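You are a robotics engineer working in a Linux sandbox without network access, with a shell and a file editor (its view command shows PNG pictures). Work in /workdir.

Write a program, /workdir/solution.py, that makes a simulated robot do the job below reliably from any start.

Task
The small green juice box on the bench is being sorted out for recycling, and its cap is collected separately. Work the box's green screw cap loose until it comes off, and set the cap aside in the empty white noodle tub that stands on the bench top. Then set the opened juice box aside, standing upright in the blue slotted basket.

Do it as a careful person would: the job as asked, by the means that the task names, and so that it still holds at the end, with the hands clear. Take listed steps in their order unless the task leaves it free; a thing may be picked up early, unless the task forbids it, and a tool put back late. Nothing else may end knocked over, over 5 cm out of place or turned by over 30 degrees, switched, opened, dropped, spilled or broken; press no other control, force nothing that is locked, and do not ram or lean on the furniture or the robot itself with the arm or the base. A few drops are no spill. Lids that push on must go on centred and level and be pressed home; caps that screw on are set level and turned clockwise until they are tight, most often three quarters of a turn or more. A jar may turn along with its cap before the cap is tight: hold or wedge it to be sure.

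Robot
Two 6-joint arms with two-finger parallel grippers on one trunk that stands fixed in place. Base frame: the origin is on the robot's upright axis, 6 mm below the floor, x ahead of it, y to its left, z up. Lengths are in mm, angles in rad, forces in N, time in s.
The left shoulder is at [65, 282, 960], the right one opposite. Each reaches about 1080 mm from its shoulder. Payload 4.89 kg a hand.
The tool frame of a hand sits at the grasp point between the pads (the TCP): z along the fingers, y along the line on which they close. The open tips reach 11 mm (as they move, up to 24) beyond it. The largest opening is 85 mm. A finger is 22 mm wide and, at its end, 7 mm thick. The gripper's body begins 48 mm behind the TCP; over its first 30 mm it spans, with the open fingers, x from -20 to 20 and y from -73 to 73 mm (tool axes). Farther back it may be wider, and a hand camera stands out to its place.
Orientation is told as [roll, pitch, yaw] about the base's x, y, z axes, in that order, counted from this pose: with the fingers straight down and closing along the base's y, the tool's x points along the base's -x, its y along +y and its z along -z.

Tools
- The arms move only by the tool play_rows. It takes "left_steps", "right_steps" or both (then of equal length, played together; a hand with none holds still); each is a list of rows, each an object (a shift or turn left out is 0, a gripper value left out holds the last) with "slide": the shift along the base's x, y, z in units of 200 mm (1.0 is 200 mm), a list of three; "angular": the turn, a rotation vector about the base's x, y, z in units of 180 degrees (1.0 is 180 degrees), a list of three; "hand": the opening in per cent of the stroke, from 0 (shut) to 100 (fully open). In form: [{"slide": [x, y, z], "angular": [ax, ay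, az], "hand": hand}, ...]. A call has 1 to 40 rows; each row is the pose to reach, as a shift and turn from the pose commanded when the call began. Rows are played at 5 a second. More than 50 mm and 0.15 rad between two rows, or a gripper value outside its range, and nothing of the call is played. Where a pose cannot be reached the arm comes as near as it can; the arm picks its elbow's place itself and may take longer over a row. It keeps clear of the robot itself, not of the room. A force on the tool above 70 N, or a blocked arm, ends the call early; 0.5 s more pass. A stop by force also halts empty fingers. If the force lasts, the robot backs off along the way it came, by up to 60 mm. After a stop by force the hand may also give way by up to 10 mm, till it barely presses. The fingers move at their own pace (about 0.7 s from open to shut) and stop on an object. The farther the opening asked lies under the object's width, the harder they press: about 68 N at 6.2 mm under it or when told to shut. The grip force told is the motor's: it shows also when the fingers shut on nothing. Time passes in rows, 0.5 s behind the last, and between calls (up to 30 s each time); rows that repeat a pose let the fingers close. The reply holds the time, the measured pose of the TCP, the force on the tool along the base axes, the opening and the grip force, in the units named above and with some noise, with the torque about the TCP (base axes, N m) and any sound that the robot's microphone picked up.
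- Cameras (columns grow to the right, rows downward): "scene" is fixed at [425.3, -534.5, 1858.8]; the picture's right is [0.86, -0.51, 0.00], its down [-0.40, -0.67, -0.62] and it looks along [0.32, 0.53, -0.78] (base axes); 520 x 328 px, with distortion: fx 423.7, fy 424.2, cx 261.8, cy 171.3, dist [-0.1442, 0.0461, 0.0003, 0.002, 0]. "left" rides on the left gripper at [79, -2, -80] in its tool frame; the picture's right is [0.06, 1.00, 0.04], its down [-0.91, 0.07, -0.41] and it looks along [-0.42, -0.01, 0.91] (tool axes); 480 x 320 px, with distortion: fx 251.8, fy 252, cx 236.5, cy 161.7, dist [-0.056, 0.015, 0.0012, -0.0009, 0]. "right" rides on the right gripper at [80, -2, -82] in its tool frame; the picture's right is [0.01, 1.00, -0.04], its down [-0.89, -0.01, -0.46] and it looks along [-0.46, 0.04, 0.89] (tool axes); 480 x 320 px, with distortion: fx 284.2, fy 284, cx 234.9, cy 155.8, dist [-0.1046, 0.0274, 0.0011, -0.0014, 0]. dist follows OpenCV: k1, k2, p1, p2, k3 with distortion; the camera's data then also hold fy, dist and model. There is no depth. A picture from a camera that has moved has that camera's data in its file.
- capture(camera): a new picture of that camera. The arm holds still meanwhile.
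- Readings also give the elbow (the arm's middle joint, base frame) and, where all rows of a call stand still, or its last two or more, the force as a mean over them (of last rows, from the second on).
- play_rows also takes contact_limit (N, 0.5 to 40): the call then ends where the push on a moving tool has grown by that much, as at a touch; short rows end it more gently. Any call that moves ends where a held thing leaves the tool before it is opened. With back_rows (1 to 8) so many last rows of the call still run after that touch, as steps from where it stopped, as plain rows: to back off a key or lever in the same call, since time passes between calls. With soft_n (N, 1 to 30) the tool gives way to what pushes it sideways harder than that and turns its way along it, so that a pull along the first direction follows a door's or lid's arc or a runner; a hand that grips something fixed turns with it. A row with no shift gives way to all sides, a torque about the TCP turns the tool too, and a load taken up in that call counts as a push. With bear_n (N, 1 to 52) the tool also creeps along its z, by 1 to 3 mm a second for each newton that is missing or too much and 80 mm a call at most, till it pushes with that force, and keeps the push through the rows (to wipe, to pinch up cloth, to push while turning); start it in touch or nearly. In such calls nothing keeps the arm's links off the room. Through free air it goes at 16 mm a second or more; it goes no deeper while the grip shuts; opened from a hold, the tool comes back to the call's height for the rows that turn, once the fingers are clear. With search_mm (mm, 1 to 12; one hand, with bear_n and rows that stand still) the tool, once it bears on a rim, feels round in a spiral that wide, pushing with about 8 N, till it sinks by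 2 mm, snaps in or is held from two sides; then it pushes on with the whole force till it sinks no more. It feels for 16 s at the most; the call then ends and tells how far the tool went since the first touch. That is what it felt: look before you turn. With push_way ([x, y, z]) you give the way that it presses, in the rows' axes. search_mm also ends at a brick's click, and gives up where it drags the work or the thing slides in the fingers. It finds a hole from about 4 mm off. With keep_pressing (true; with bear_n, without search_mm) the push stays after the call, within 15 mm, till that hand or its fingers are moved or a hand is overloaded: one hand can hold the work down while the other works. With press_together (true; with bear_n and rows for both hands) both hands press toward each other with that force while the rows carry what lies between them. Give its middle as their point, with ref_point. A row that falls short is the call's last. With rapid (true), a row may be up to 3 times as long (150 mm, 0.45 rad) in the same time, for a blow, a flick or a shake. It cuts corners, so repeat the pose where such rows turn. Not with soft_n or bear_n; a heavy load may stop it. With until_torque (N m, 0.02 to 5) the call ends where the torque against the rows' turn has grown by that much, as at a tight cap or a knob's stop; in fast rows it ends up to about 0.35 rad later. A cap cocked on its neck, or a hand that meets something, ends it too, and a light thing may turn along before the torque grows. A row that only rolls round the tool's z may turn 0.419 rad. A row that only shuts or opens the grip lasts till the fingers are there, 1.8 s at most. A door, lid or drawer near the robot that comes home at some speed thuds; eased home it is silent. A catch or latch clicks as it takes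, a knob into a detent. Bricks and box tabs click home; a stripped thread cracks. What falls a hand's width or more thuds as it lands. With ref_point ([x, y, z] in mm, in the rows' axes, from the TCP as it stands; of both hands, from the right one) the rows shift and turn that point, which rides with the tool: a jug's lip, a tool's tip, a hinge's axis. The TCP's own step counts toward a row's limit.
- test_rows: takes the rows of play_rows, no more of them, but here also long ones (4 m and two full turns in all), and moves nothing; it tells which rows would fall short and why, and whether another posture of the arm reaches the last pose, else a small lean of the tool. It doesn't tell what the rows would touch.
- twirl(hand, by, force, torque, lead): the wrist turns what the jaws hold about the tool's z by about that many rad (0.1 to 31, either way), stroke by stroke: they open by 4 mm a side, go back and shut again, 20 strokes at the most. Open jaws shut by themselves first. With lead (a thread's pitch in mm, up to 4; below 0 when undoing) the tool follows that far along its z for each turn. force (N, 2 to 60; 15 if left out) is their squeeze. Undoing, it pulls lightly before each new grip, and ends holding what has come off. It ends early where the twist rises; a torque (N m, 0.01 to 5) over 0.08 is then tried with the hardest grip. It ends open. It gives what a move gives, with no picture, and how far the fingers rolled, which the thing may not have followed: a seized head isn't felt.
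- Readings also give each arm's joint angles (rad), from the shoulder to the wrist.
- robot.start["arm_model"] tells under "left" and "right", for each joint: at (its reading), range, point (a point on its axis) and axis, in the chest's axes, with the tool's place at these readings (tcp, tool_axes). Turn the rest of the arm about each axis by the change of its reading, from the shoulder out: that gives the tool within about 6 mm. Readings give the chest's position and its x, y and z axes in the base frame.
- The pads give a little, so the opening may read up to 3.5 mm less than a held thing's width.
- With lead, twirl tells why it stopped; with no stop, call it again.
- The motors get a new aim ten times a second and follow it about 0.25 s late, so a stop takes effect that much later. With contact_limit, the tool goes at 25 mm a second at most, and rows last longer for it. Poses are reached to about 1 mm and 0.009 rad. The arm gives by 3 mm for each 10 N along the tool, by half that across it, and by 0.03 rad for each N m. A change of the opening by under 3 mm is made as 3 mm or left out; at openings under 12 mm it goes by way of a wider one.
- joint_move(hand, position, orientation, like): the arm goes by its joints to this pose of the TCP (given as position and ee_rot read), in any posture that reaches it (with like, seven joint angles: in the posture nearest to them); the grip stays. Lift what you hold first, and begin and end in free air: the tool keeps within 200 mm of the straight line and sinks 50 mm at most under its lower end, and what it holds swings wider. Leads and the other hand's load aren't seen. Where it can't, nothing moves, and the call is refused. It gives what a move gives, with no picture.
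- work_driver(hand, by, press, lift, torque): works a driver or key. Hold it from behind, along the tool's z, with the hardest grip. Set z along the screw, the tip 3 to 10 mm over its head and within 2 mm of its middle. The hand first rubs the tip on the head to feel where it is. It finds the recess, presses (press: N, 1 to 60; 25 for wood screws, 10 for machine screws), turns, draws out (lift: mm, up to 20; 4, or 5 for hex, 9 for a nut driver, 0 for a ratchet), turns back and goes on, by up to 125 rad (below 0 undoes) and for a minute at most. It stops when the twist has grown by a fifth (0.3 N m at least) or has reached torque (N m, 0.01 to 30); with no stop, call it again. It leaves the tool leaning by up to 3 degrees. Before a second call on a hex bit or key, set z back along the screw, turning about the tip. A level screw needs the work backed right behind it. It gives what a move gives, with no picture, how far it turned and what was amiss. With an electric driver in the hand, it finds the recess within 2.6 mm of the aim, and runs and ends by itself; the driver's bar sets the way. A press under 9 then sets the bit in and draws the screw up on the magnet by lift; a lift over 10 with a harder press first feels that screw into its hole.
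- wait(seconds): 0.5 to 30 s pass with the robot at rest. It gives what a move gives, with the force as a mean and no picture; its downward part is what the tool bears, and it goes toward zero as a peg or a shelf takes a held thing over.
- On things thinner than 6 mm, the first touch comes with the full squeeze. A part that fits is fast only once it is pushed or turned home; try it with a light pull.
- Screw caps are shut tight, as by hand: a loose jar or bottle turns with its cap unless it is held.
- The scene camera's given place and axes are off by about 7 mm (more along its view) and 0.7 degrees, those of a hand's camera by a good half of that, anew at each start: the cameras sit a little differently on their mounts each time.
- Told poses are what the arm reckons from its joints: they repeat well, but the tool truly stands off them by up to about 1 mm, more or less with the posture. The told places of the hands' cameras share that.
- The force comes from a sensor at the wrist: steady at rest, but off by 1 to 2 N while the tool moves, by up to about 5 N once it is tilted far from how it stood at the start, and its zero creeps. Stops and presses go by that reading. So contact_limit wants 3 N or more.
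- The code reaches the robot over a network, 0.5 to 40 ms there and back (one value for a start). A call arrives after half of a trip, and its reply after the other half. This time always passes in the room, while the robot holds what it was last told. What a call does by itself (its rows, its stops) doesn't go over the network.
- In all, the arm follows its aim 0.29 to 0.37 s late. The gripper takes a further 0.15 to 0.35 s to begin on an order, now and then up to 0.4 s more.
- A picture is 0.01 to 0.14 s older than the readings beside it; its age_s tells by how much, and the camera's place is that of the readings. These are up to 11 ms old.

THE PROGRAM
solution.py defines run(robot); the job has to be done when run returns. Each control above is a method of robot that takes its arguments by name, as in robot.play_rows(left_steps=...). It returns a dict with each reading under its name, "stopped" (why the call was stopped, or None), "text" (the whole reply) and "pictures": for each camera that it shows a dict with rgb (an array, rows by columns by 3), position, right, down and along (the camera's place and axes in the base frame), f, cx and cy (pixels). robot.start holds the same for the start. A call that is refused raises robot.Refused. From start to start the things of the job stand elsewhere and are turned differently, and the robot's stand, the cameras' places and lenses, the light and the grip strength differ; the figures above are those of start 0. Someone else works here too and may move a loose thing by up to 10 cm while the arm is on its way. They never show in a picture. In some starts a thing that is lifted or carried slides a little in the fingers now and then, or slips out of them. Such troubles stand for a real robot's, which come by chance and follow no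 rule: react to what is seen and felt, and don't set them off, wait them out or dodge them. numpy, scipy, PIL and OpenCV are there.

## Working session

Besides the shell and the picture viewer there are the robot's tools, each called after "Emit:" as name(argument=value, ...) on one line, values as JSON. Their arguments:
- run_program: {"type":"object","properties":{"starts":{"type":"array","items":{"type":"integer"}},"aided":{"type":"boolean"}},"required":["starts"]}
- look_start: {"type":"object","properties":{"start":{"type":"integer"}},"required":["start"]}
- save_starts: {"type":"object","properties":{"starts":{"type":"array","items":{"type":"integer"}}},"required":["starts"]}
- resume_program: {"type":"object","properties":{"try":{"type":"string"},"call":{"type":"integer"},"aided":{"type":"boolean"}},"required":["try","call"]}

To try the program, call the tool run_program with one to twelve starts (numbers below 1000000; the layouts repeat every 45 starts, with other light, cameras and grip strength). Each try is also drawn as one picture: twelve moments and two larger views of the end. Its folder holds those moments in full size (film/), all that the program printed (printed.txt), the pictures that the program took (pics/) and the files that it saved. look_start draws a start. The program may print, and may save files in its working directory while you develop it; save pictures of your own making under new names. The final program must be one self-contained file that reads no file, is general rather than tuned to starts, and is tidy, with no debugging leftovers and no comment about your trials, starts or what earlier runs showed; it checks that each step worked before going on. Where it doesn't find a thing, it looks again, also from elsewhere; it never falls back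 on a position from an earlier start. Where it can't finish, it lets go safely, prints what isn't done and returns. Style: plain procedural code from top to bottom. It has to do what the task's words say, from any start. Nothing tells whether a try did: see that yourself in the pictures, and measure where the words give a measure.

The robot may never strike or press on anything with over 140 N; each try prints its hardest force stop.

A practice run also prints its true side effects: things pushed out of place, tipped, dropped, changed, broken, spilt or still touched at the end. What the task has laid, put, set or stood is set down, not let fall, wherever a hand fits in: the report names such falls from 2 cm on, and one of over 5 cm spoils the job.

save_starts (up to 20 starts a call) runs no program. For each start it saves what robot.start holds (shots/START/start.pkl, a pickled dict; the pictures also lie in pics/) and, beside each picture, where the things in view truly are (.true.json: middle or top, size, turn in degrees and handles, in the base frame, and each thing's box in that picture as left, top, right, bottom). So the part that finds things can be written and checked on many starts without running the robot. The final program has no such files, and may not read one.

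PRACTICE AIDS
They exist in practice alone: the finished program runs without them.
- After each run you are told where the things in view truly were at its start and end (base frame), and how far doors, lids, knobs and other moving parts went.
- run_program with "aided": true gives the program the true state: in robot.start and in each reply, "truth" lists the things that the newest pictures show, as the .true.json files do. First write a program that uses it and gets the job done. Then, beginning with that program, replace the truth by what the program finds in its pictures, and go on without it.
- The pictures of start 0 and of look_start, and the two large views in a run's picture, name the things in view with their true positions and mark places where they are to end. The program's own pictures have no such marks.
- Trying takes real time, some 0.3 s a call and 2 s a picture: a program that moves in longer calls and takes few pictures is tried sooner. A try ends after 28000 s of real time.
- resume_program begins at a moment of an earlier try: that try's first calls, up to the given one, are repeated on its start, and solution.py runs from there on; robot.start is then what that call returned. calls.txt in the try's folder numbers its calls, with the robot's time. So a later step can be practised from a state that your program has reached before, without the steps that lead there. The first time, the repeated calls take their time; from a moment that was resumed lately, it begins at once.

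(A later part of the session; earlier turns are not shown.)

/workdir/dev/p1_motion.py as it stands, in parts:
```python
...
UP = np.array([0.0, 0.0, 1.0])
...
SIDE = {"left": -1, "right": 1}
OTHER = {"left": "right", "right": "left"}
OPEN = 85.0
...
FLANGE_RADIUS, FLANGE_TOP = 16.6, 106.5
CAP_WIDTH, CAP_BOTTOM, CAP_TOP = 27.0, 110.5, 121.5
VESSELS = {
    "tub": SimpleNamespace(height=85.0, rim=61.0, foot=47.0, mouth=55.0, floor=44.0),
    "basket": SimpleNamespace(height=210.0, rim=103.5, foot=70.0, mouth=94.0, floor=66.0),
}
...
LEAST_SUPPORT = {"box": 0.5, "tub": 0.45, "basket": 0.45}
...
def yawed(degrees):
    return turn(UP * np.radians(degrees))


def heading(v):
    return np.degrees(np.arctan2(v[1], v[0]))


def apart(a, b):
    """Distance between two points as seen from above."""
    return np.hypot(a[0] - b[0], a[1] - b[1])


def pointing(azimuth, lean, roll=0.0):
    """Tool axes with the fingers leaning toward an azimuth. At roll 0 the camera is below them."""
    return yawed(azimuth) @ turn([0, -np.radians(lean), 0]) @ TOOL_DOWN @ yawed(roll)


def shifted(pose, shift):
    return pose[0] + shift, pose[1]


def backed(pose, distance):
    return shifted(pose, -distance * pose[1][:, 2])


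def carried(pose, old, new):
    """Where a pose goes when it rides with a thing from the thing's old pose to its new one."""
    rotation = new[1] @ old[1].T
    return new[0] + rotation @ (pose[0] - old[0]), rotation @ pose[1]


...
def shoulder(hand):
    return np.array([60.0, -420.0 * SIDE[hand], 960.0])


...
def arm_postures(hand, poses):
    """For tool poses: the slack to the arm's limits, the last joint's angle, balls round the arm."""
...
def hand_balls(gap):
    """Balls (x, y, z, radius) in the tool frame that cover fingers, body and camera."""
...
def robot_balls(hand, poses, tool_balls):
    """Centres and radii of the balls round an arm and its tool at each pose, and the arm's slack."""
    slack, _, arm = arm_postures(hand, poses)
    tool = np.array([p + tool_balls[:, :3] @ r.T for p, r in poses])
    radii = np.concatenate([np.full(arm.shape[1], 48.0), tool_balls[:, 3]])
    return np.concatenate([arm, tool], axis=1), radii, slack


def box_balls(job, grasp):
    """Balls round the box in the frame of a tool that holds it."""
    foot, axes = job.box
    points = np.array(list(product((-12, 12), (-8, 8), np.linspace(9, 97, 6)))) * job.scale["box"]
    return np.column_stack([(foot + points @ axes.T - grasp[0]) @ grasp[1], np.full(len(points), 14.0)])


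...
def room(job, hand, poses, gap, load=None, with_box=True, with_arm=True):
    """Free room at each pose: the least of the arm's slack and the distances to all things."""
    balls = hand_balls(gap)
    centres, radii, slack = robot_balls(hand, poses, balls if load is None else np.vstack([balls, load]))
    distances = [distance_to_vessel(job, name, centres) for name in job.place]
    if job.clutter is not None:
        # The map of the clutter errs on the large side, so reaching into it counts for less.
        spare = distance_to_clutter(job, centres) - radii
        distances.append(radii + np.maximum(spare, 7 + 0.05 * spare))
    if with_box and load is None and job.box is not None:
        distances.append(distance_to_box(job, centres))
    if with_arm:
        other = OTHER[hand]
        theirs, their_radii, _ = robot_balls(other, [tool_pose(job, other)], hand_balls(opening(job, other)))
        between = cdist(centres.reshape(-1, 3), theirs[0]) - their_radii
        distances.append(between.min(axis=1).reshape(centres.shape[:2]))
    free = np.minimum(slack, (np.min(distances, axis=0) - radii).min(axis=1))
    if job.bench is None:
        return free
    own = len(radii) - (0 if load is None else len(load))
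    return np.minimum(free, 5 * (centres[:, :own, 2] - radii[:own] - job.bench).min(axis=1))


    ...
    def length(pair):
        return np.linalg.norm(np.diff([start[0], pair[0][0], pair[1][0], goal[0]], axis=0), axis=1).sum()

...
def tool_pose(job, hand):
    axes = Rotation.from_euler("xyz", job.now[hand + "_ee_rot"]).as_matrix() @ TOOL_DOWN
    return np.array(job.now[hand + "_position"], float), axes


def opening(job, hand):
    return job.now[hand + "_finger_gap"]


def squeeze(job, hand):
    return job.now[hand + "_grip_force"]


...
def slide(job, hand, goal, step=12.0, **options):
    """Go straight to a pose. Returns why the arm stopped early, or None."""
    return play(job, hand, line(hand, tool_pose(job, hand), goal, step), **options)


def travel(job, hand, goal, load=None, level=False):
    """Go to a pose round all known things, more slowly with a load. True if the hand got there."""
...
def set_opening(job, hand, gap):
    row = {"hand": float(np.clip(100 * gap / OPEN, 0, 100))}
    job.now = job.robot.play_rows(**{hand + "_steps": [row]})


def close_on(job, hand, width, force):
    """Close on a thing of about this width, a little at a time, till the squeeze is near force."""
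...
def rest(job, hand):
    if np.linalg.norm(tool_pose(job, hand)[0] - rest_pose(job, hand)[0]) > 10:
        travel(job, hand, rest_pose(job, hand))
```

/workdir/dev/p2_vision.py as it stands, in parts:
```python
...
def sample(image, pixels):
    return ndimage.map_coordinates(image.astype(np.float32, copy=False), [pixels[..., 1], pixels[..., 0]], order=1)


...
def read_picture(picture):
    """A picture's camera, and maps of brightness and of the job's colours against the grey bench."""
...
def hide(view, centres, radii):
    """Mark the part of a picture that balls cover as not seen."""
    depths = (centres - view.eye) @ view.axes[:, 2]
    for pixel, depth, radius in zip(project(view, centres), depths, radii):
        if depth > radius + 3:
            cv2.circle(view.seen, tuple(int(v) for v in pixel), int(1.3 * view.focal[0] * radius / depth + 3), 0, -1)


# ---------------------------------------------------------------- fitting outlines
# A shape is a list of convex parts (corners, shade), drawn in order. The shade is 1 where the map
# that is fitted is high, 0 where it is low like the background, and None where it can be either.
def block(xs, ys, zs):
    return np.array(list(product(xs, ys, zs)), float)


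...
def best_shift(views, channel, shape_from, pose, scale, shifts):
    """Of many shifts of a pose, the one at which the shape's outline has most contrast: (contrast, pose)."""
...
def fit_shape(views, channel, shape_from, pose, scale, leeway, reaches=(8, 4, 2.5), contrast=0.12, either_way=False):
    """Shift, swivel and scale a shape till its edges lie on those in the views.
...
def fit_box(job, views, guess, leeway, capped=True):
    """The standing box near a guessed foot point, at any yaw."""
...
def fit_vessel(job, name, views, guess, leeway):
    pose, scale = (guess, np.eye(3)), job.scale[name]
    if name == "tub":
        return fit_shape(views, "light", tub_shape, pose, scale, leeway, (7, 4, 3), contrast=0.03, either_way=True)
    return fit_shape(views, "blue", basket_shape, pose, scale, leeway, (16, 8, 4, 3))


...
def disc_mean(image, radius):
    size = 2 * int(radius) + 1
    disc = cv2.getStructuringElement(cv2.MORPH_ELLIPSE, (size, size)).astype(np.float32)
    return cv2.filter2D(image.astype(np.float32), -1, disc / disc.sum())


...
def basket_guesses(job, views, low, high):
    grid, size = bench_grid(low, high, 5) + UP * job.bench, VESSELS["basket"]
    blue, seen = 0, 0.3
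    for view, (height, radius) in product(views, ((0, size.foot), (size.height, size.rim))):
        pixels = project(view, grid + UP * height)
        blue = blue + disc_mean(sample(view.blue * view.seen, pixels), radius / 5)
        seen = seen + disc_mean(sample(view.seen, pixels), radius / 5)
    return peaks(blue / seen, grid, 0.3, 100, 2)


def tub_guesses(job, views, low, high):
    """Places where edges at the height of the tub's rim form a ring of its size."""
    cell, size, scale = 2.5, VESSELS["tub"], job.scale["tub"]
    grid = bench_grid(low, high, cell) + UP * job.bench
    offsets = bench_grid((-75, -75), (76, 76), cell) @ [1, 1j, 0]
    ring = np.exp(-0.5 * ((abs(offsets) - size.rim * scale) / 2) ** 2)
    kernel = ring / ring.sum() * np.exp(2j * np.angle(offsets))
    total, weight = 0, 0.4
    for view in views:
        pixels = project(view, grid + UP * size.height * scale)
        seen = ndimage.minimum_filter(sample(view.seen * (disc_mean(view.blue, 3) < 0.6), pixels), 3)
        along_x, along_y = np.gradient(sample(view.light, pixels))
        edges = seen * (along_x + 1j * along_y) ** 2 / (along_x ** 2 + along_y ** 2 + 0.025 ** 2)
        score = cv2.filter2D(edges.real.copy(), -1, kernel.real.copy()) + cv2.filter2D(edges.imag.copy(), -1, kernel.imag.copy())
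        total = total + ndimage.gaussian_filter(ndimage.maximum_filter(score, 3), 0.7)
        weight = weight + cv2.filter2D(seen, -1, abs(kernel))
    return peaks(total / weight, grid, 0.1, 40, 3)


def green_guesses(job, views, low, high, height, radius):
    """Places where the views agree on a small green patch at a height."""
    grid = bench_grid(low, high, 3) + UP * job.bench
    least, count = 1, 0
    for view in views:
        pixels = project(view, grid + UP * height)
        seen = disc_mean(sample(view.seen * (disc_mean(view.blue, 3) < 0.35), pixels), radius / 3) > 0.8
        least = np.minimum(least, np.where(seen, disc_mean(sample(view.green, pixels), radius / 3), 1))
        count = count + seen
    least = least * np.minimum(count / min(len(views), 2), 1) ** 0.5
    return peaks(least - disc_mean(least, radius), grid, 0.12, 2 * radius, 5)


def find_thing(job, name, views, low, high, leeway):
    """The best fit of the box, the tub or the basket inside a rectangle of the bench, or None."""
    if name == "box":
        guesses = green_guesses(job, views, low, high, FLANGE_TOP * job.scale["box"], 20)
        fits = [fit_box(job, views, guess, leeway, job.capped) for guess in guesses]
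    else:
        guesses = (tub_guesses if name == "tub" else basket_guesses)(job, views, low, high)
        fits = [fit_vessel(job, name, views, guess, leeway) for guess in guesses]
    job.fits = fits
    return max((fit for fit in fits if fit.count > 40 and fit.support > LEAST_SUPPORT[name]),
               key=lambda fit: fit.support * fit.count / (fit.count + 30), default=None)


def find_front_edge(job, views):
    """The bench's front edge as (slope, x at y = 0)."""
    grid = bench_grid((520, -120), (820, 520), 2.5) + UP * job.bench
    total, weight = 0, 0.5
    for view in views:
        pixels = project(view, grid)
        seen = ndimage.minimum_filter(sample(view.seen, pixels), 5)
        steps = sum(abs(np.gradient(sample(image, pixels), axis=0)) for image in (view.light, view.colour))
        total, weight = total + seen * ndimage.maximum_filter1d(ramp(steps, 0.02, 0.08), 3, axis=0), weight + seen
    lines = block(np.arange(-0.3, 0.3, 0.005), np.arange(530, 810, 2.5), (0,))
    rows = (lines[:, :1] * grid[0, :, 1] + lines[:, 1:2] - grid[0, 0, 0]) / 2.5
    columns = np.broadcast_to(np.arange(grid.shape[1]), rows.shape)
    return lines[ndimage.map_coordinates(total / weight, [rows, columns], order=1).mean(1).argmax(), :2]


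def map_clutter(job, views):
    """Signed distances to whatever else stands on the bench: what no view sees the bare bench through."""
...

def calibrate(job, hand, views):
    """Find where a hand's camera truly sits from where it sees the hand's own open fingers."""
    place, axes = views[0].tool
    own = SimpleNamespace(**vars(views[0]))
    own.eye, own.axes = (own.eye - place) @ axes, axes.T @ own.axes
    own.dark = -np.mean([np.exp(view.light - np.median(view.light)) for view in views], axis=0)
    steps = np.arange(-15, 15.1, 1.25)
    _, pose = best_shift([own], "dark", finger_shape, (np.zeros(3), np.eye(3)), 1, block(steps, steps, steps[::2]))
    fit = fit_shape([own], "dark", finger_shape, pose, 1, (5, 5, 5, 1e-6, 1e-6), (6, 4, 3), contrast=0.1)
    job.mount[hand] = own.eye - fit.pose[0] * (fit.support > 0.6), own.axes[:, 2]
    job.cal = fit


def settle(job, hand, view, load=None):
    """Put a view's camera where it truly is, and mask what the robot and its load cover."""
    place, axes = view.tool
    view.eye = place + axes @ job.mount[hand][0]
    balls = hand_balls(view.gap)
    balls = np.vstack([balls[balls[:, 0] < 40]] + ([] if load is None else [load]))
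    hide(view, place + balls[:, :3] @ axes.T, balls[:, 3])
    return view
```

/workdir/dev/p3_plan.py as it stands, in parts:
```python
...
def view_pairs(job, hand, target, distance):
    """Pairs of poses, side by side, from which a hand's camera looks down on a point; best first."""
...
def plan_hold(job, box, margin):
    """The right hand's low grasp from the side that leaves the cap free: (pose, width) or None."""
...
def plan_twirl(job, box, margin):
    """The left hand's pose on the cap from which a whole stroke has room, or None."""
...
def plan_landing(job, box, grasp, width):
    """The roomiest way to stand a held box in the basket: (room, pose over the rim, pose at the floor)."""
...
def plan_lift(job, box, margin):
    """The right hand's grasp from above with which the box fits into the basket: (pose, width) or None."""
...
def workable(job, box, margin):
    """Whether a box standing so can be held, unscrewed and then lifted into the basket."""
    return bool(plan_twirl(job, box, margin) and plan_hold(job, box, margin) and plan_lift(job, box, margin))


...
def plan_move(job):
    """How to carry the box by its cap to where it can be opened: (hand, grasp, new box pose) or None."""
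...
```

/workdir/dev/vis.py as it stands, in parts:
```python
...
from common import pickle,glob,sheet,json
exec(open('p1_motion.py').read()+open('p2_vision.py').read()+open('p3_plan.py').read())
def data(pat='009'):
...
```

View /workdir/view/b.png

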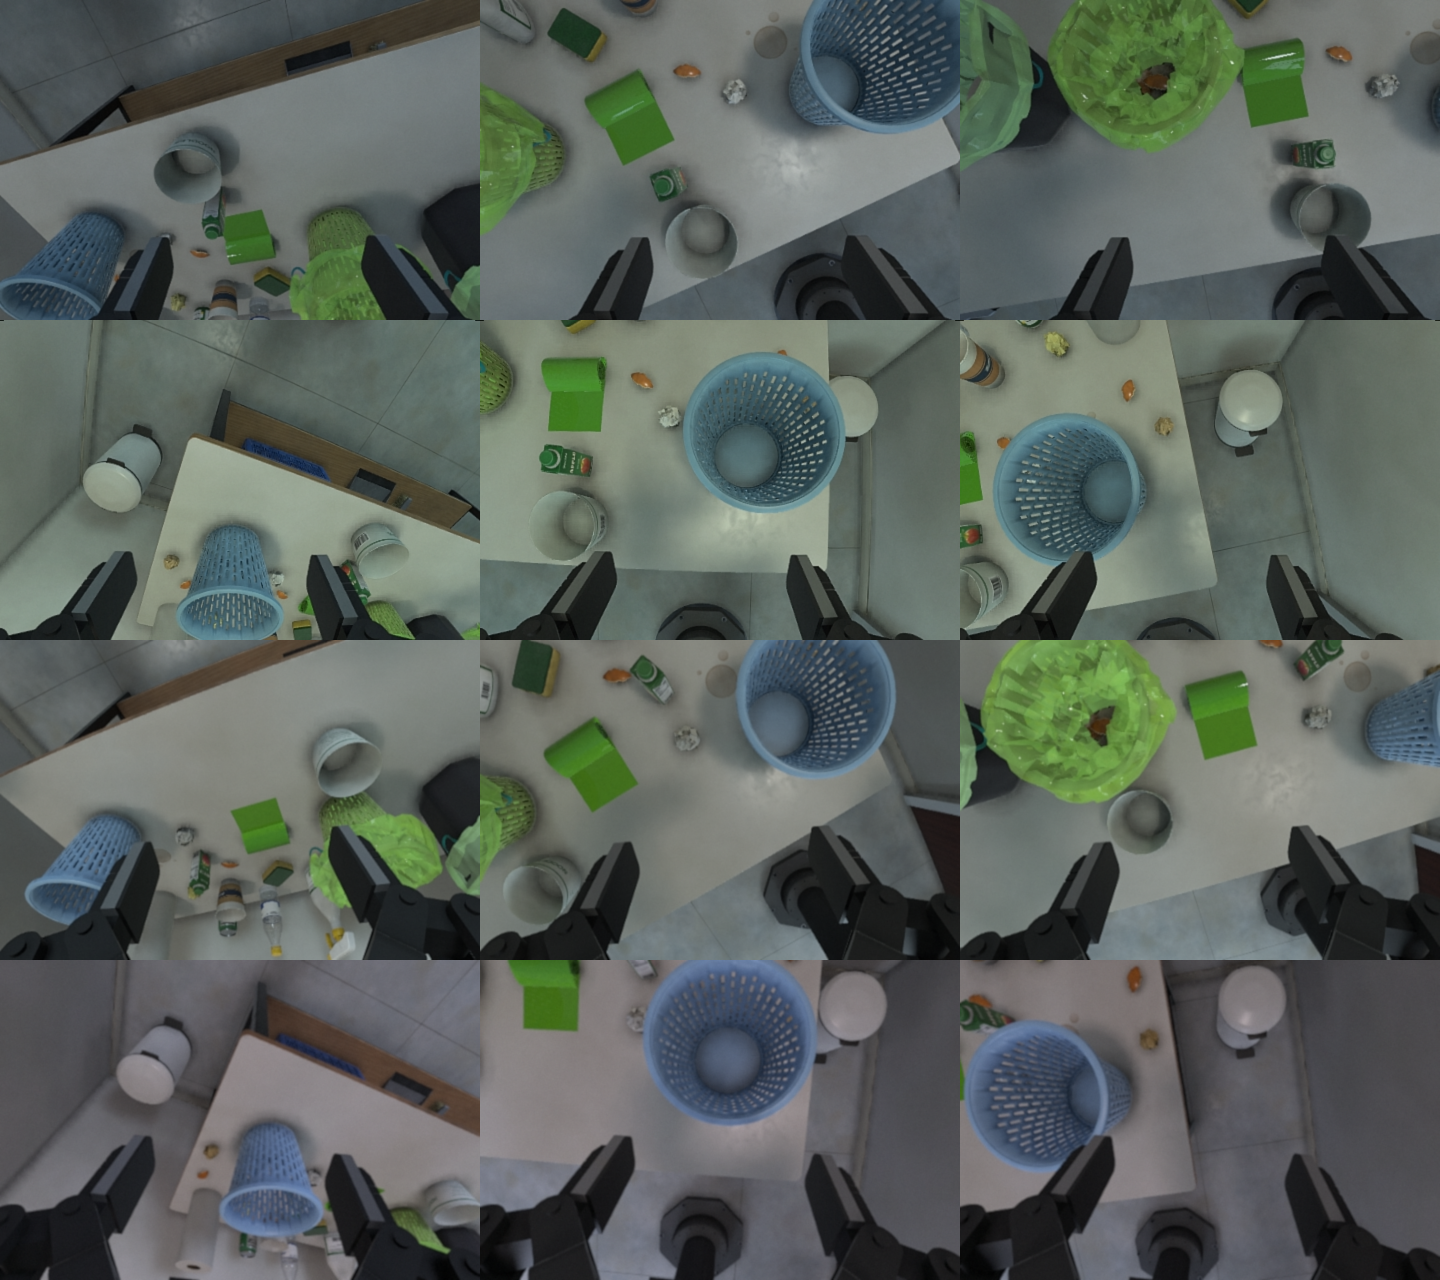

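```bash
cd /workdir/dev && python - <<'E'
p2=open('p2_vision.py').read()
p2=p2.replace('''# ---------------------------------------------------------------- fitting outlines
''','''def past_basket(view):
    """A copy of a view in which what the blue basket covers counts as not seen."""
    return SimpleNamespace(**{**vars(view), "seen": view.seen * (disc_mean(view.blue, 3) < 0.45)})


# ---------------------------------------------------------------- fitting outlines
''')
p2=p2.replace("sample(view.seen * (disc_mean(view.blue, 3) < 0.6), pixels)","sample(view.seen, pixels)")
p2=p2.replace("sample(view.seen * (disc_mean(view.blue, 3) < 0.35), pixels)","sample(view.seen, pixels)")
old=p2[p2.index("def find_thing"):p2.index("def find_front_edge")]
new='''def find_thing(job, name, views, low, high, leeway, least=None):
    """The best fit of the box, the tub or the basket inside a rectangle of the bench, or None."""
    if name == "basket":
        fits = [fit_vessel(job, name, views, guess, leeway) for guess in basket_guesses(job, views, low, high)]
    elif name == "tub":
        fits = [fit_vessel(job, name, views, guess, leeway) for guess in tub_guesses(job, views, low, high)]
    else:
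        views = [past_basket(view) for view in views]
        guesses = green_guesses(job, views, low, high, FLANGE_TOP * job.scale["box"], 20)
        fits = [fit_box(job, views, guess, leeway, job.capped) for guess in guesses]
        fits.sort(key=lambda fit: -fit.support * fit.count / (fit.count + 30))
    job.fits = fits
    return next((fit for fit in fits if fit.count > 40 and fit.support > (least or LEAST_SUPPORT[name])), None)


'''
p2=p2.replace(old,new)
old=p2[p2.index("def calibrate"):]
new='''def calibrate(job, hand, views):
    """Find where a hand's camera truly sits from where it sees the hand's own open fingers."""
    place, axes = views[0].tool
    own = SimpleNamespace(**{**vars(views[0]), "eye": job.mount[hand][0], "axes": axes.T @ views[0].axes})
    own.dark = -np.mean([np.exp(view.light - np.median(view.light)) for view in views], axis=0)
    own.seen = np.ones_like(own.dark)
    steps = np.arange(-15, 15.1, 1.25)
    _, pose = best_shift([own], "dark", finger_shape, (np.zeros(3), np.eye(3)), 1, block(steps, steps, steps[::2]))
    fit = fit_shape([own], "dark", finger_shape, pose, 1, (5, 5, 5, 1e-6, 1e-6), (6, 4, 3), contrast=0.1)
    job.mount[hand] = own.eye - fit.pose[0] * (fit.support > 0.6), own.axes[:, 2]
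    job.cal = fit
    for view in views:
        view.eye = view.tool[0] + view.tool[1] @ job.mount[hand][0]


def look(job, hand, load=None):
    """A new view through a hand's camera, with the robot and what it holds masked out."""
    view = read_picture(job.robot.capture(camera=hand)["pictures"][hand])
    place, axes = view.tool = tool_pose(job, hand)
    view.eye = place + axes @ job.mount[hand][0]
    balls = hand_balls(opening(job, hand))
    balls = np.vstack([balls[balls[:, 0] < 40]] + ([] if load is None else [load]))
    hide(view, place + balls[:, :3] @ axes.T, balls[:, 3])
    centres, radii = other_arm(job, hand)
    hide(view, centres, radii)
    return view
'''
p2=p2.replace(old,new)
open('p2_vision.py','w').write(p2)
p1=open('p1_motion.py').read()
p1=p1.replace('''        other = OTHER[hand]
        theirs, their_radii, _ = robot_balls(other, [tool_pose(job, other)], hand_balls(opening(job, other)))
        between = cdist(centres.reshape(-1, 3), theirs[0]) - their_radii
''','''        theirs, their_radii = other_arm(job, hand)
        between = cdist(centres.reshape(-1, 3), theirs) - their_radii
''')
p1=p1.replace('''def box_balls(job''','''def other_arm(job, hand):
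    """Centres and radii of the balls round the other arm as it stands."""
    other = OTHER[hand]
    centres, radii, _ = robot_balls(other, [tool_pose(job, other)], hand_balls(opening(job, other)))
    return centres[0], radii


def box_balls(job''')
open('p1_motion.py','w').write(p1)
E
cat > p4_task.py <<'E'


# ---------------------------------------------------------------- keeping track of the things

# Stations (x, y, z, azimuth, lean, roll) from which the hands look over the bench, round by round.
STATIONS = [
    {"left": [(570, 420, 1150, -10, 10, 0), (800, 190, 1170, -20, 22, 180), (810, 480, 1190, -5, 22, 180)],
     "right": [(560, -200, 1150, 25, 10, 0), (770, 10, 1160, 5, 25, 180), (830, -210, 1180, -8, 25, 180)]},
    {"left": [(720, 620, 1120, 0, 20, 180), (860, 300, 1100, -10, 30, 180), (680, 150, 1100, -20, 20, 180)],
     "right": [(860, -280, 1090, 25, 30, 180), (830, -30, 1090, 10, 32, 180), (660, -60, 1100, 15, 20, 180)]},
]
BENCH_AREA = (600, -380), (1200, 760)
# The height of each thing's top, and the distance from which it is measured.
CLOSE_UP = {"box": (110, 190), "tub": (85, 210), "basket": (210, 300)}


def foot_of(job, name):
    return job.box[0] if name == "box" else job.place[name]


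def record(job, name, pose):
    if name != "box":
        job.place[name] = pose[0]
    elif job.box is not None and pose[1][:, 0] @ job.box[1][:, 0] < 0:
        job.box = pose[0], yawed(180) @ pose[1]
    else:
        job.box = pose


def survey(job, names):
    """Look over the whole bench for some things, from more places if need be. True if all are seen."""
    views = []
    for stations in STATIONS:
        for hand in SIDE:
            own = [look(job, hand) for *place, azimuth, lean, roll in stations[hand]
                   if travel(job, hand, (np.array(place, float), pointing(azimuth, lean, roll)))]
            if own and hand not in job.calibrated:
                calibrate(job, hand, own)
                job.calibrated.add(hand)
            views += own
        found = set()
        for name in names:
            leeway = (20, 20, 20 if name == "basket" else 4, 0.2 if name == "box" else 1e-6, 0.015)
            fit = find_thing(job, name, views, *BENCH_AREA, leeway, least=0.36)
            if fit:
                record(job, name, fit.pose)
                found.add(name)
                if name == "basket":
                    job.bench = fit.pose[0][2]
        if found == set(names):
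            if job.clutter is None:
                job.edge = find_front_edge(job, views)
                job.clutter = map_clutter(job, views)
            return True
    return False


def refind(job, name, views):
    """Look for a thing round its last place. Returns how far from there it is, or None if unseen."""
    before = foot_of(job, name)
    height, size = (5, 0.012) if len(views) > 1 else (1e-3, 1e-6)
    leeway = (20, 20, height, 0.2 if name == "box" else 1e-6, size)
    scene = SimpleNamespace(**{**vars(job), "bench": before[2]})
    fit = find_thing(scene, name, views, before - 150, before + 150, leeway)
    job.fits = scene.fits
    if not fit:
        return None
    record(job, name, fit.pose)
    job.scale[name] = fit.scale
    return apart(before, fit.pose[0])


def close_views(job, hand, target, distance):
    for _, pair in view_pairs(job, hand, target, distance)[:6]:
        views = [look(job, hand) for pose in pair if travel(job, hand, pose)]
        if len(views) == 2:
            return views
    return [look(job, hand)]


def locate(job, name, hand):
    """Measure a thing from close by, following it if it has been moved. True if it was seen."""
    for _ in range(4):
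        height, distance = CLOSE_UP[name]
        shift = refind(job, name, close_views(job, hand, foot_of(job, name) + UP * height, distance))
        if shift is not None and shift < 40:
            return True
        if shift is None and not survey(job, [name]):
            return False
    return False


def still_there(job, name, hand, load=None, within=10):
    """Check with one more picture that a thing is about where it was, and correct its place."""
    shift = refind(job, name, [look(job, hand, load)])
    return shift is not None and shift < within


def locate_box(job):
    """Measure the box with the hand that gets the better view of it."""
    def cost(hand):
        options = view_pairs(job, hand, job.box[0] + UP * CLOSE_UP["box"][0], CLOSE_UP["box"][1])
        return options[0][0] + 10 * (hand == "right") if options else np.inf

    hand = min(SIDE, key=cost)
    rest(job, OTHER[hand])
    return locate(job, "box", hand)


# ---------------------------------------------------------------- the steps

def touch_down(job, hand, pose):
    """Lower what a hand holds till it rests at about this pose. True if it met the ground there."""
    if tool_pose(job, hand)[0][2] > pose[0][2] + 16:
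        if slide(job, hand, shifted(pose, UP * 14), 5.0, contact_limit=5):
            return False
    return bool(slide(job, hand, shifted(pose, -UP * 12), 1.5, contact_limit=3))


def let_go(job, hand, extra, retreat):
    """Open by a little and draw the fingers back along their length."""
    set_opening(job, hand, opening(job, hand) + extra)
    job.holding[hand] = None
    slide(job, hand, backed(tool_pose(job, hand), retreat))


def holds(job, hand, width):
    return squeeze(job, hand) > 4 and abs(opening(job, hand) - width) < 5


def take_box(job, hand, grasp, width, gap, force, standoff):
    """Go to a grasp on the box, after a last look from just before it, and close. True if held."""
    box = job.box
    if not travel(job, hand, backed(grasp, standoff)) or not still_there(job, "box", hand):
        return False
    grasp = carried(grasp, box, job.box)
    set_opening(job, hand, gap)
    slide(job, hand, backed(grasp, standoff))
    if not slide(job, hand, grasp, 5.0, contact_limit=5) and close_on(job, hand, width, force):
        job.holding[hand] = "box"
        return True
    set_opening(job, hand, gap)
    slide(job, hand, backed(grasp, standoff))
    set_opening(job, hand, OPEN)
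    return False


def move_box(job, hand, grasp, goal):
    """Carry the closed box by its cap to another place on the bench."""
    rest(job, OTHER[hand])
    if not take_box(job, hand, grasp, CAP_WIDTH * job.scale["box"], 45, 35, 55):
        return
    grasp, width = tool_pose(job, hand), opening(job, hand)
    load, release = box_balls(job, grasp), carried(grasp, job.box, goal)
    slide(job, hand, shifted(grasp, UP * 15), 5.0)
    if holds(job, hand, width):
        travel(job, hand, shifted(release, UP * 15), load, level=True)
    here = tool_pose(job, hand)
    ground = shifted(here, UP * (grasp[0][2] - here[0][2]))
    if holds(job, hand, width):
        touch_down(job, hand, ground)
    job.box = carried(job.box, grasp, ground)
    let_go(job, hand, 18, 50)
    set_opening(job, hand, OPEN)


def twirl_off(job):
    """Undo the cap between the left fingers. True if it has come off and is held."""
    for _ in range(4):
        job.now = job.robot.twirl(hand="left", by=-6.0, force=30, torque=1.5, lead=-3)
        if holds(job, "left", CAP_WIDTH * job.scale["box"]):
            return True
    return False


def unscrew_cap(job):
    """Hold the box with the right hand and twirl its cap off with the left."""
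    box = job.box
    on_cap, (hold, width) = plan_twirl(job, box, 8), plan_hold(job, box, 8)
    rest(job, "right")
    if not travel(job, "left", backed(on_cap, 75)) or not still_there(job, "box", "left"):
        return
    set_opening(job, "right", width + 30)
    if not travel(job, "right", backed(hold, 75)) or not still_there(job, "box", "left"):
        return
    hold, on_cap = carried(hold, box, job.box), carried(on_cap, box, job.box)
    if not slide(job, "right", hold, 5.0, contact_limit=6) and close_on(job, "right", width, 14):
        job.holding["right"] = "box"
        across = hold[1][:, 1]
        box = job.box
        still_there(job, "box", "left")
        on_cap = carried(on_cap, box, job.box)
        set_opening(job, "left", 42)
        slide(job, "left", backed(on_cap, 25))
        if not slide(job, "left", on_cap, 4.0, contact_limit=5) and twirl_off(job):
            job.capped, job.holding["left"] = False, "cap"
        slide(job, "left", backed(tool_pose(job, "left"), 30), 4.0, contact_limit=10)
    let_go(job, "right", 28, 75)
    set_opening(job, "right", OPEN)


def open_box(job):
    """Get the cap off the box. True once it is off."""
    for _ in range(8):
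        if not locate_box(job):
            return False
        job.bench = job.box[0][2]
        if workable(job, job.box, 10):
            unscrew_cap(job)
            if not job.capped:
                return True
            continue
        plan = plan_move(job)
        if not plan:
            return False
        move_box(job, *plan)
    return False


CAP_BALL = np.array([[0.0, 0.0, 19.0, 15.0]])


def plan_drop(job):
    """The left hand's deepest pose in the tub at which its fingers can still open."""
    rim = job.place["tub"] + UP * VESSELS["tub"].height * job.scale["tub"]
    depth = 41.5 + 110 * (job.scale["tub"] - 1)
    outward, now = heading(rim - shoulder("left")), tool_pose(job, "left")
    others = SimpleNamespace(**{**vars(job), "place": {"basket": job.place["basket"]}})

    def merit(pose):
        way = [backed(pose, distance) for distance in (0, 40, 80, 120)]
        twist = np.ptp(arm_postures("left", [now, pose])[1])
        return min(room(others, "left", way, 34, with_arm=False).min(), 25) - 0.1 * twist + 100 * -pose[1][2, 2]

    options = [pointing(outward + angle, lean, roll)
               for lean, angle, roll in product((0, 6, 12), range(-180, 180, 15), (0, 180))]
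    return max(((rim + depth * axes[:, 2], axes) for axes in options), key=merit)


def stow_cap(job):
    """Lay the held cap in the tub. True if it is seen there."""
    rest(job, "right")
    for _ in range(4):
        if not (travel(job, "left", backed(plan_drop(job), 125)) and still_there(job, "tub", "left", CAP_BALL)):
            locate(job, "tub", "left")
            continue
        drop = plan_drop(job)
        travel(job, "left", backed(drop, 80))
        slide(job, "left", drop, 4.0, contact_limit=4)
        let_go(job, "left", 6, 125)
        set_opening(job, "left", OPEN)
        look(job, "left")
        return True
    return False


def stow_box(job):
    """Stand the open box in the basket. True if it is seen there."""
    rest(job, "left")
    for _ in range(4):
        if not (locate(job, "basket", "right") and locate(job, "box", "right")):
            return False
        plan = plan_lift(job, job.box, 6)
        if not plan:
            return False
        grasp, width = plan
        if not take_box(job, "right", grasp, width, width + 24, 16, 85):
            continue
        grasp, box = tool_pose(job, "right"), job.box
        load = box_balls(job, grasp)
        slide(job, "right", shifted(grasp, UP * 30), 6.0)
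        _, over, floor = plan_landing(job, box, grasp, width)
        travel(job, "right", over, load, level=True)
        still_there(job, "basket", "right", load)
        _, over, floor = plan_landing(job, box, grasp, width)
        slide(job, "right", over)
        touch_down(job, "right", floor)
        job.box = carried(box, grasp, floor)
        set_opening(job, "right", width + 12)
        job.holding["right"] = None
        slide(job, "right", over)
        set_opening(job, "right", OPEN)
        return still_there(job, "box", "right")
    return False


def run(robot):
    job = SimpleNamespace(robot=robot, now=robot.start, bench=760.0, edge=None, clutter=None, place={}, box=None,
                          scale=dict.fromkeys(CLOSE_UP, 1.0), capped=True, holding=dict.fromkeys(SIDE),
                          mount={}, calibrated=set())
    for hand in SIDE:
        (place, axes), camera = tool_pose(job, hand), robot.start["pictures"][hand]
        job.mount[hand] = (camera["position"] - place) @ axes, camera["along"] @ axes
    if not survey(job, ["basket", "tub", "box"]) or not locate(job, "tub", "left"):
        print("Not done: the things were not all found.")
    elif not open_box(job):
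        print("Not done: cap")
    elif not stow_cap(job):
        print("Not done: tub")
    elif not stow_box(job):
        print("Not done: basket")
    for hand in SIDE:
        rest(job, hand)
E
cat > p5_debug.py <<'E'


# ---- development wrappers
import pickle as _pk
np.set_printoptions(suppress=True,precision=1,linewidth=200)
_LOG=[]; _V=[]; _G={}
def _log(*a): _LOG.append(' '.join(str(x) for x in a))
def _fmt(x):
    if isinstance(x,tuple) and len(x)==2 and isinstance(x[1],np.ndarray) and x[1].shape==(3,3):
        return f"<{x[0]} az{heading(x[1][:,2]):.0f} ln{np.degrees(np.arccos(np.clip(abs(x[1][2,2]),0,1))):.0f} x{heading(x[1][:,0]):.0f}>"
    if isinstance(x,tuple): return '('+','.join(_fmt(y) for y in x)+')'
    if isinstance(x,SimpleNamespace): return f"fit{_fmt(x.pose)} s{x.scale:.3f} sup{x.support:.2f} n{x.count}" if hasattr(x,'support') else (f'v{x.id}' if hasattr(x,'id') else '')
    if isinstance(x,list): return '['+','.join(_fmt(y) for y in x[:12])+']'
    if isinstance(x,np.ndarray): return str(x) if x.size<5 else 'arr'
    if isinstance(x,float): return f'{x:.1f}'
    return str(x)[:70]
_D=[0]
def _wrap(n,extra=None,quiet=False):
    if n not in globals(): return
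    f=globals()[n]
    def g(*a,**k):
        job=a[0]
        if hasattr(job,'robot') and 'job' not in _G: _G['job']=job
        i=len(_LOG); _log('  '*_D[0]+f"{job.now['time_s']:.0f}s #{_G['n']} {n}",'' if quiet else ' '.join(_fmt(x) for x in a[1:])); _D[0]+=1
        try: r=f(*a,**k)
        finally: _D[0]-=1
        _LOG[i]+=' -> '+_fmt(r)+(' '+extra(*a) if extra else ''); return r
    globals()[n]=g
def _st(job,hand,*a): return f"| at {tool_pose(job,hand)[0]} gap {opening(job,hand)} sq {squeeze(job,hand)} F {job.now[hand+'_wrist_force']}"
for _n in 'survey locate still_there locate_box take_box move_box unscrew_cap open_box stow_cap stow_box plan_move stand_up shift_basket plan_shift fetch_cap find_cap cap_in_tub carry_to_basket restore_basket lay_cap make_way find_lying_box plan_stand plan_carry drag_basket pick_up_cap'.split(): _wrap(_n)
for _n in 'travel close_on touch_down let_go'.split(): _wrap(_n,_st)
_wrap('twirl_off',lambda job,*a:_st(job,'left')+_st(job,'right'))
_wrap('find_thing',lambda job,n,v,*a:n+_fmt(v)+' all '+str([(round(float(f.support),2),f.count) for f in _G.get('fits',[])]),True)
_ft=find_thing
def find_thing(*a,**k):
    _G['fits']=[]; return _ft(*a,**k)
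def _rec(n):
    f=globals()[n]
    def g(*a,**k):
        r=f(*a,**k); _G.setdefault('fits',[]).append(r); return r
    globals()[n]=g
_rec('fit_box'); _rec('fit_vessel')
_look=look
def look(job,hand,*a,**k):
    v=_look(job,hand,*a,**k); v.id=len(_V)-1
    _V[-1].update(tool=v.tool,gap=opening(job,hand),seen=np.packbits(v.seen>.5),load=a[0] if a else None,box=job.box,place=dict(job.place),bench=job.bench,scale=dict(job.scale),capped=job.capped)
    return v
class _R:
    def __init__(s,r): s.r=r; s.start=r.start; s.Refused=r.Refused; _G['n']=0
    def __getattr__(s,n):
        def f(**k):
            r=getattr(s.r,n)(**k); _G['n']+=1
            if n=='capture':
                v=dict(r['pictures'][k['camera']]); v.update(camera=k['camera'],truth=r.get('truth')); _V.append(v)
                for t in r.get('truth') or []:
                    if t['name'] in ('juice box','noodle tub','lid') or t['name']=='waste basket' and t['centre'][1]<200:
                        m=f"{t['centre']} z{t.get('foot_top_z')} yaw {t.get('yaw')} tilt {t.get('tilt')}"
                        if _G.get(t['name'])!=m: _G[t['name']]=m; _log('  '*_D[0]+f'TRUE v{len(_V)-1}',t['name'],m)
            elif r['stopped'] or n=='twirl': _log('  '*_D[0]+f"STOP #{_G['n']}",n,(r['stopped'] or '')[:110],r.get('fingers rolled',''),r['left_joint angles'][-1] if n=='twirl' else '')
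            if n!='capture':
                for key in r:
                    if key not in s.start and key not in ('fingers rolled','strokes','stopped','truth') and 'mean' not in key: _log('  '*_D[0]+f"NOTE #{_G['n']}",key,r[key])
            return r
        return f
_run=run
def run(robot):
    try: _run(_R(robot))
    except Exception:
        import traceback; _log(traceback.format_exc()); print('CRASH',traceback.format_exc()[-300:])
    finally:
        open('log.txt','w').write('\n'.join(_LOG)+'\n')
        j=_G['job']
        for v in _V:
            if 'tool' in v: v['eye']=v['tool'][0]+v['tool'][1]@j.mount[v['camera']][0]
        c=j.clutter
        _pk.dump(dict(V=_V,edge=j.edge,mount=j.mount,clutter=c and dict(origin=c.origin,cell=c.cell,distance=c.distance.astype(np.float16))),open('views.pkl','wb'))
E
cat > build.sh <<'E'
#!/bin/bash
cd /workdir/dev
cat p1_motion.py p2_vision.py p3_plan.py p4_task.py ${1-p5_debug.py} > ../solution.py && python -m py_compile ../solution.py && wc -l ../solution.py
E
chmod +x build.sh; ./build.sh; df -h /workdir | tail -1
```

```text
1209 ../solution.py
/dev/vda        252G  1.7G   80G   3% /
```

Emit:
run_program(starts=[2,4], aided=true)

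```text
start 2: the program ran to its end; ended at 169 s after 79 calls; force stops 0; side effects: none; picture: runs/010_start2/film.png
truly, at the start (base frame, mm): juice box middle [747.0, -23.0, 813.0], turned -131.0 degrees; noodle tub middle [860.0, 170.0, 797.0], turned 81.0 degrees; lid middle [747.0, -23.0, 870.0], turned -131.0 degrees; waste basket middle [894.0, -217.0, 859.0], turned 9.0 degrees
truly, at the end (base frame, mm): juice box middle [914.0, -208.0, 817.0], turned -162.0 degrees; noodle tub middle [860.0, 170.0, 797.0], turned 81.0 degrees
Not done: basket

start 4: the program ran to its end; ended at 315 s after 162 calls; force stops 0; side effects: none; picture: runs/010_start4/film.png
truly, at the start (base frame, mm): juice box middle [840.0, 291.0, 819.0], turned -1.0 degrees; noodle tub middle [726.0, 274.0, 803.0], turned -116.0 degrees; blue waste basket top [898.0, -46.0, 764.0], turned -12.0 degrees; lid middle [840.0, 291.0, 876.0], turned -1.0 degrees; waste basket middle [898.0, -46.0, 865.0], turned -12.0 degrees
truly, at the end (base frame, mm): juice box middle [916.0, -35.0, 823.0], turned 29.0 degrees; noodle tub middle [726.0, 274.0, 803.0], turned -116.0 degrees; lid middle [728.0, 273.0, 770.0], turned 45.0 degrees
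```

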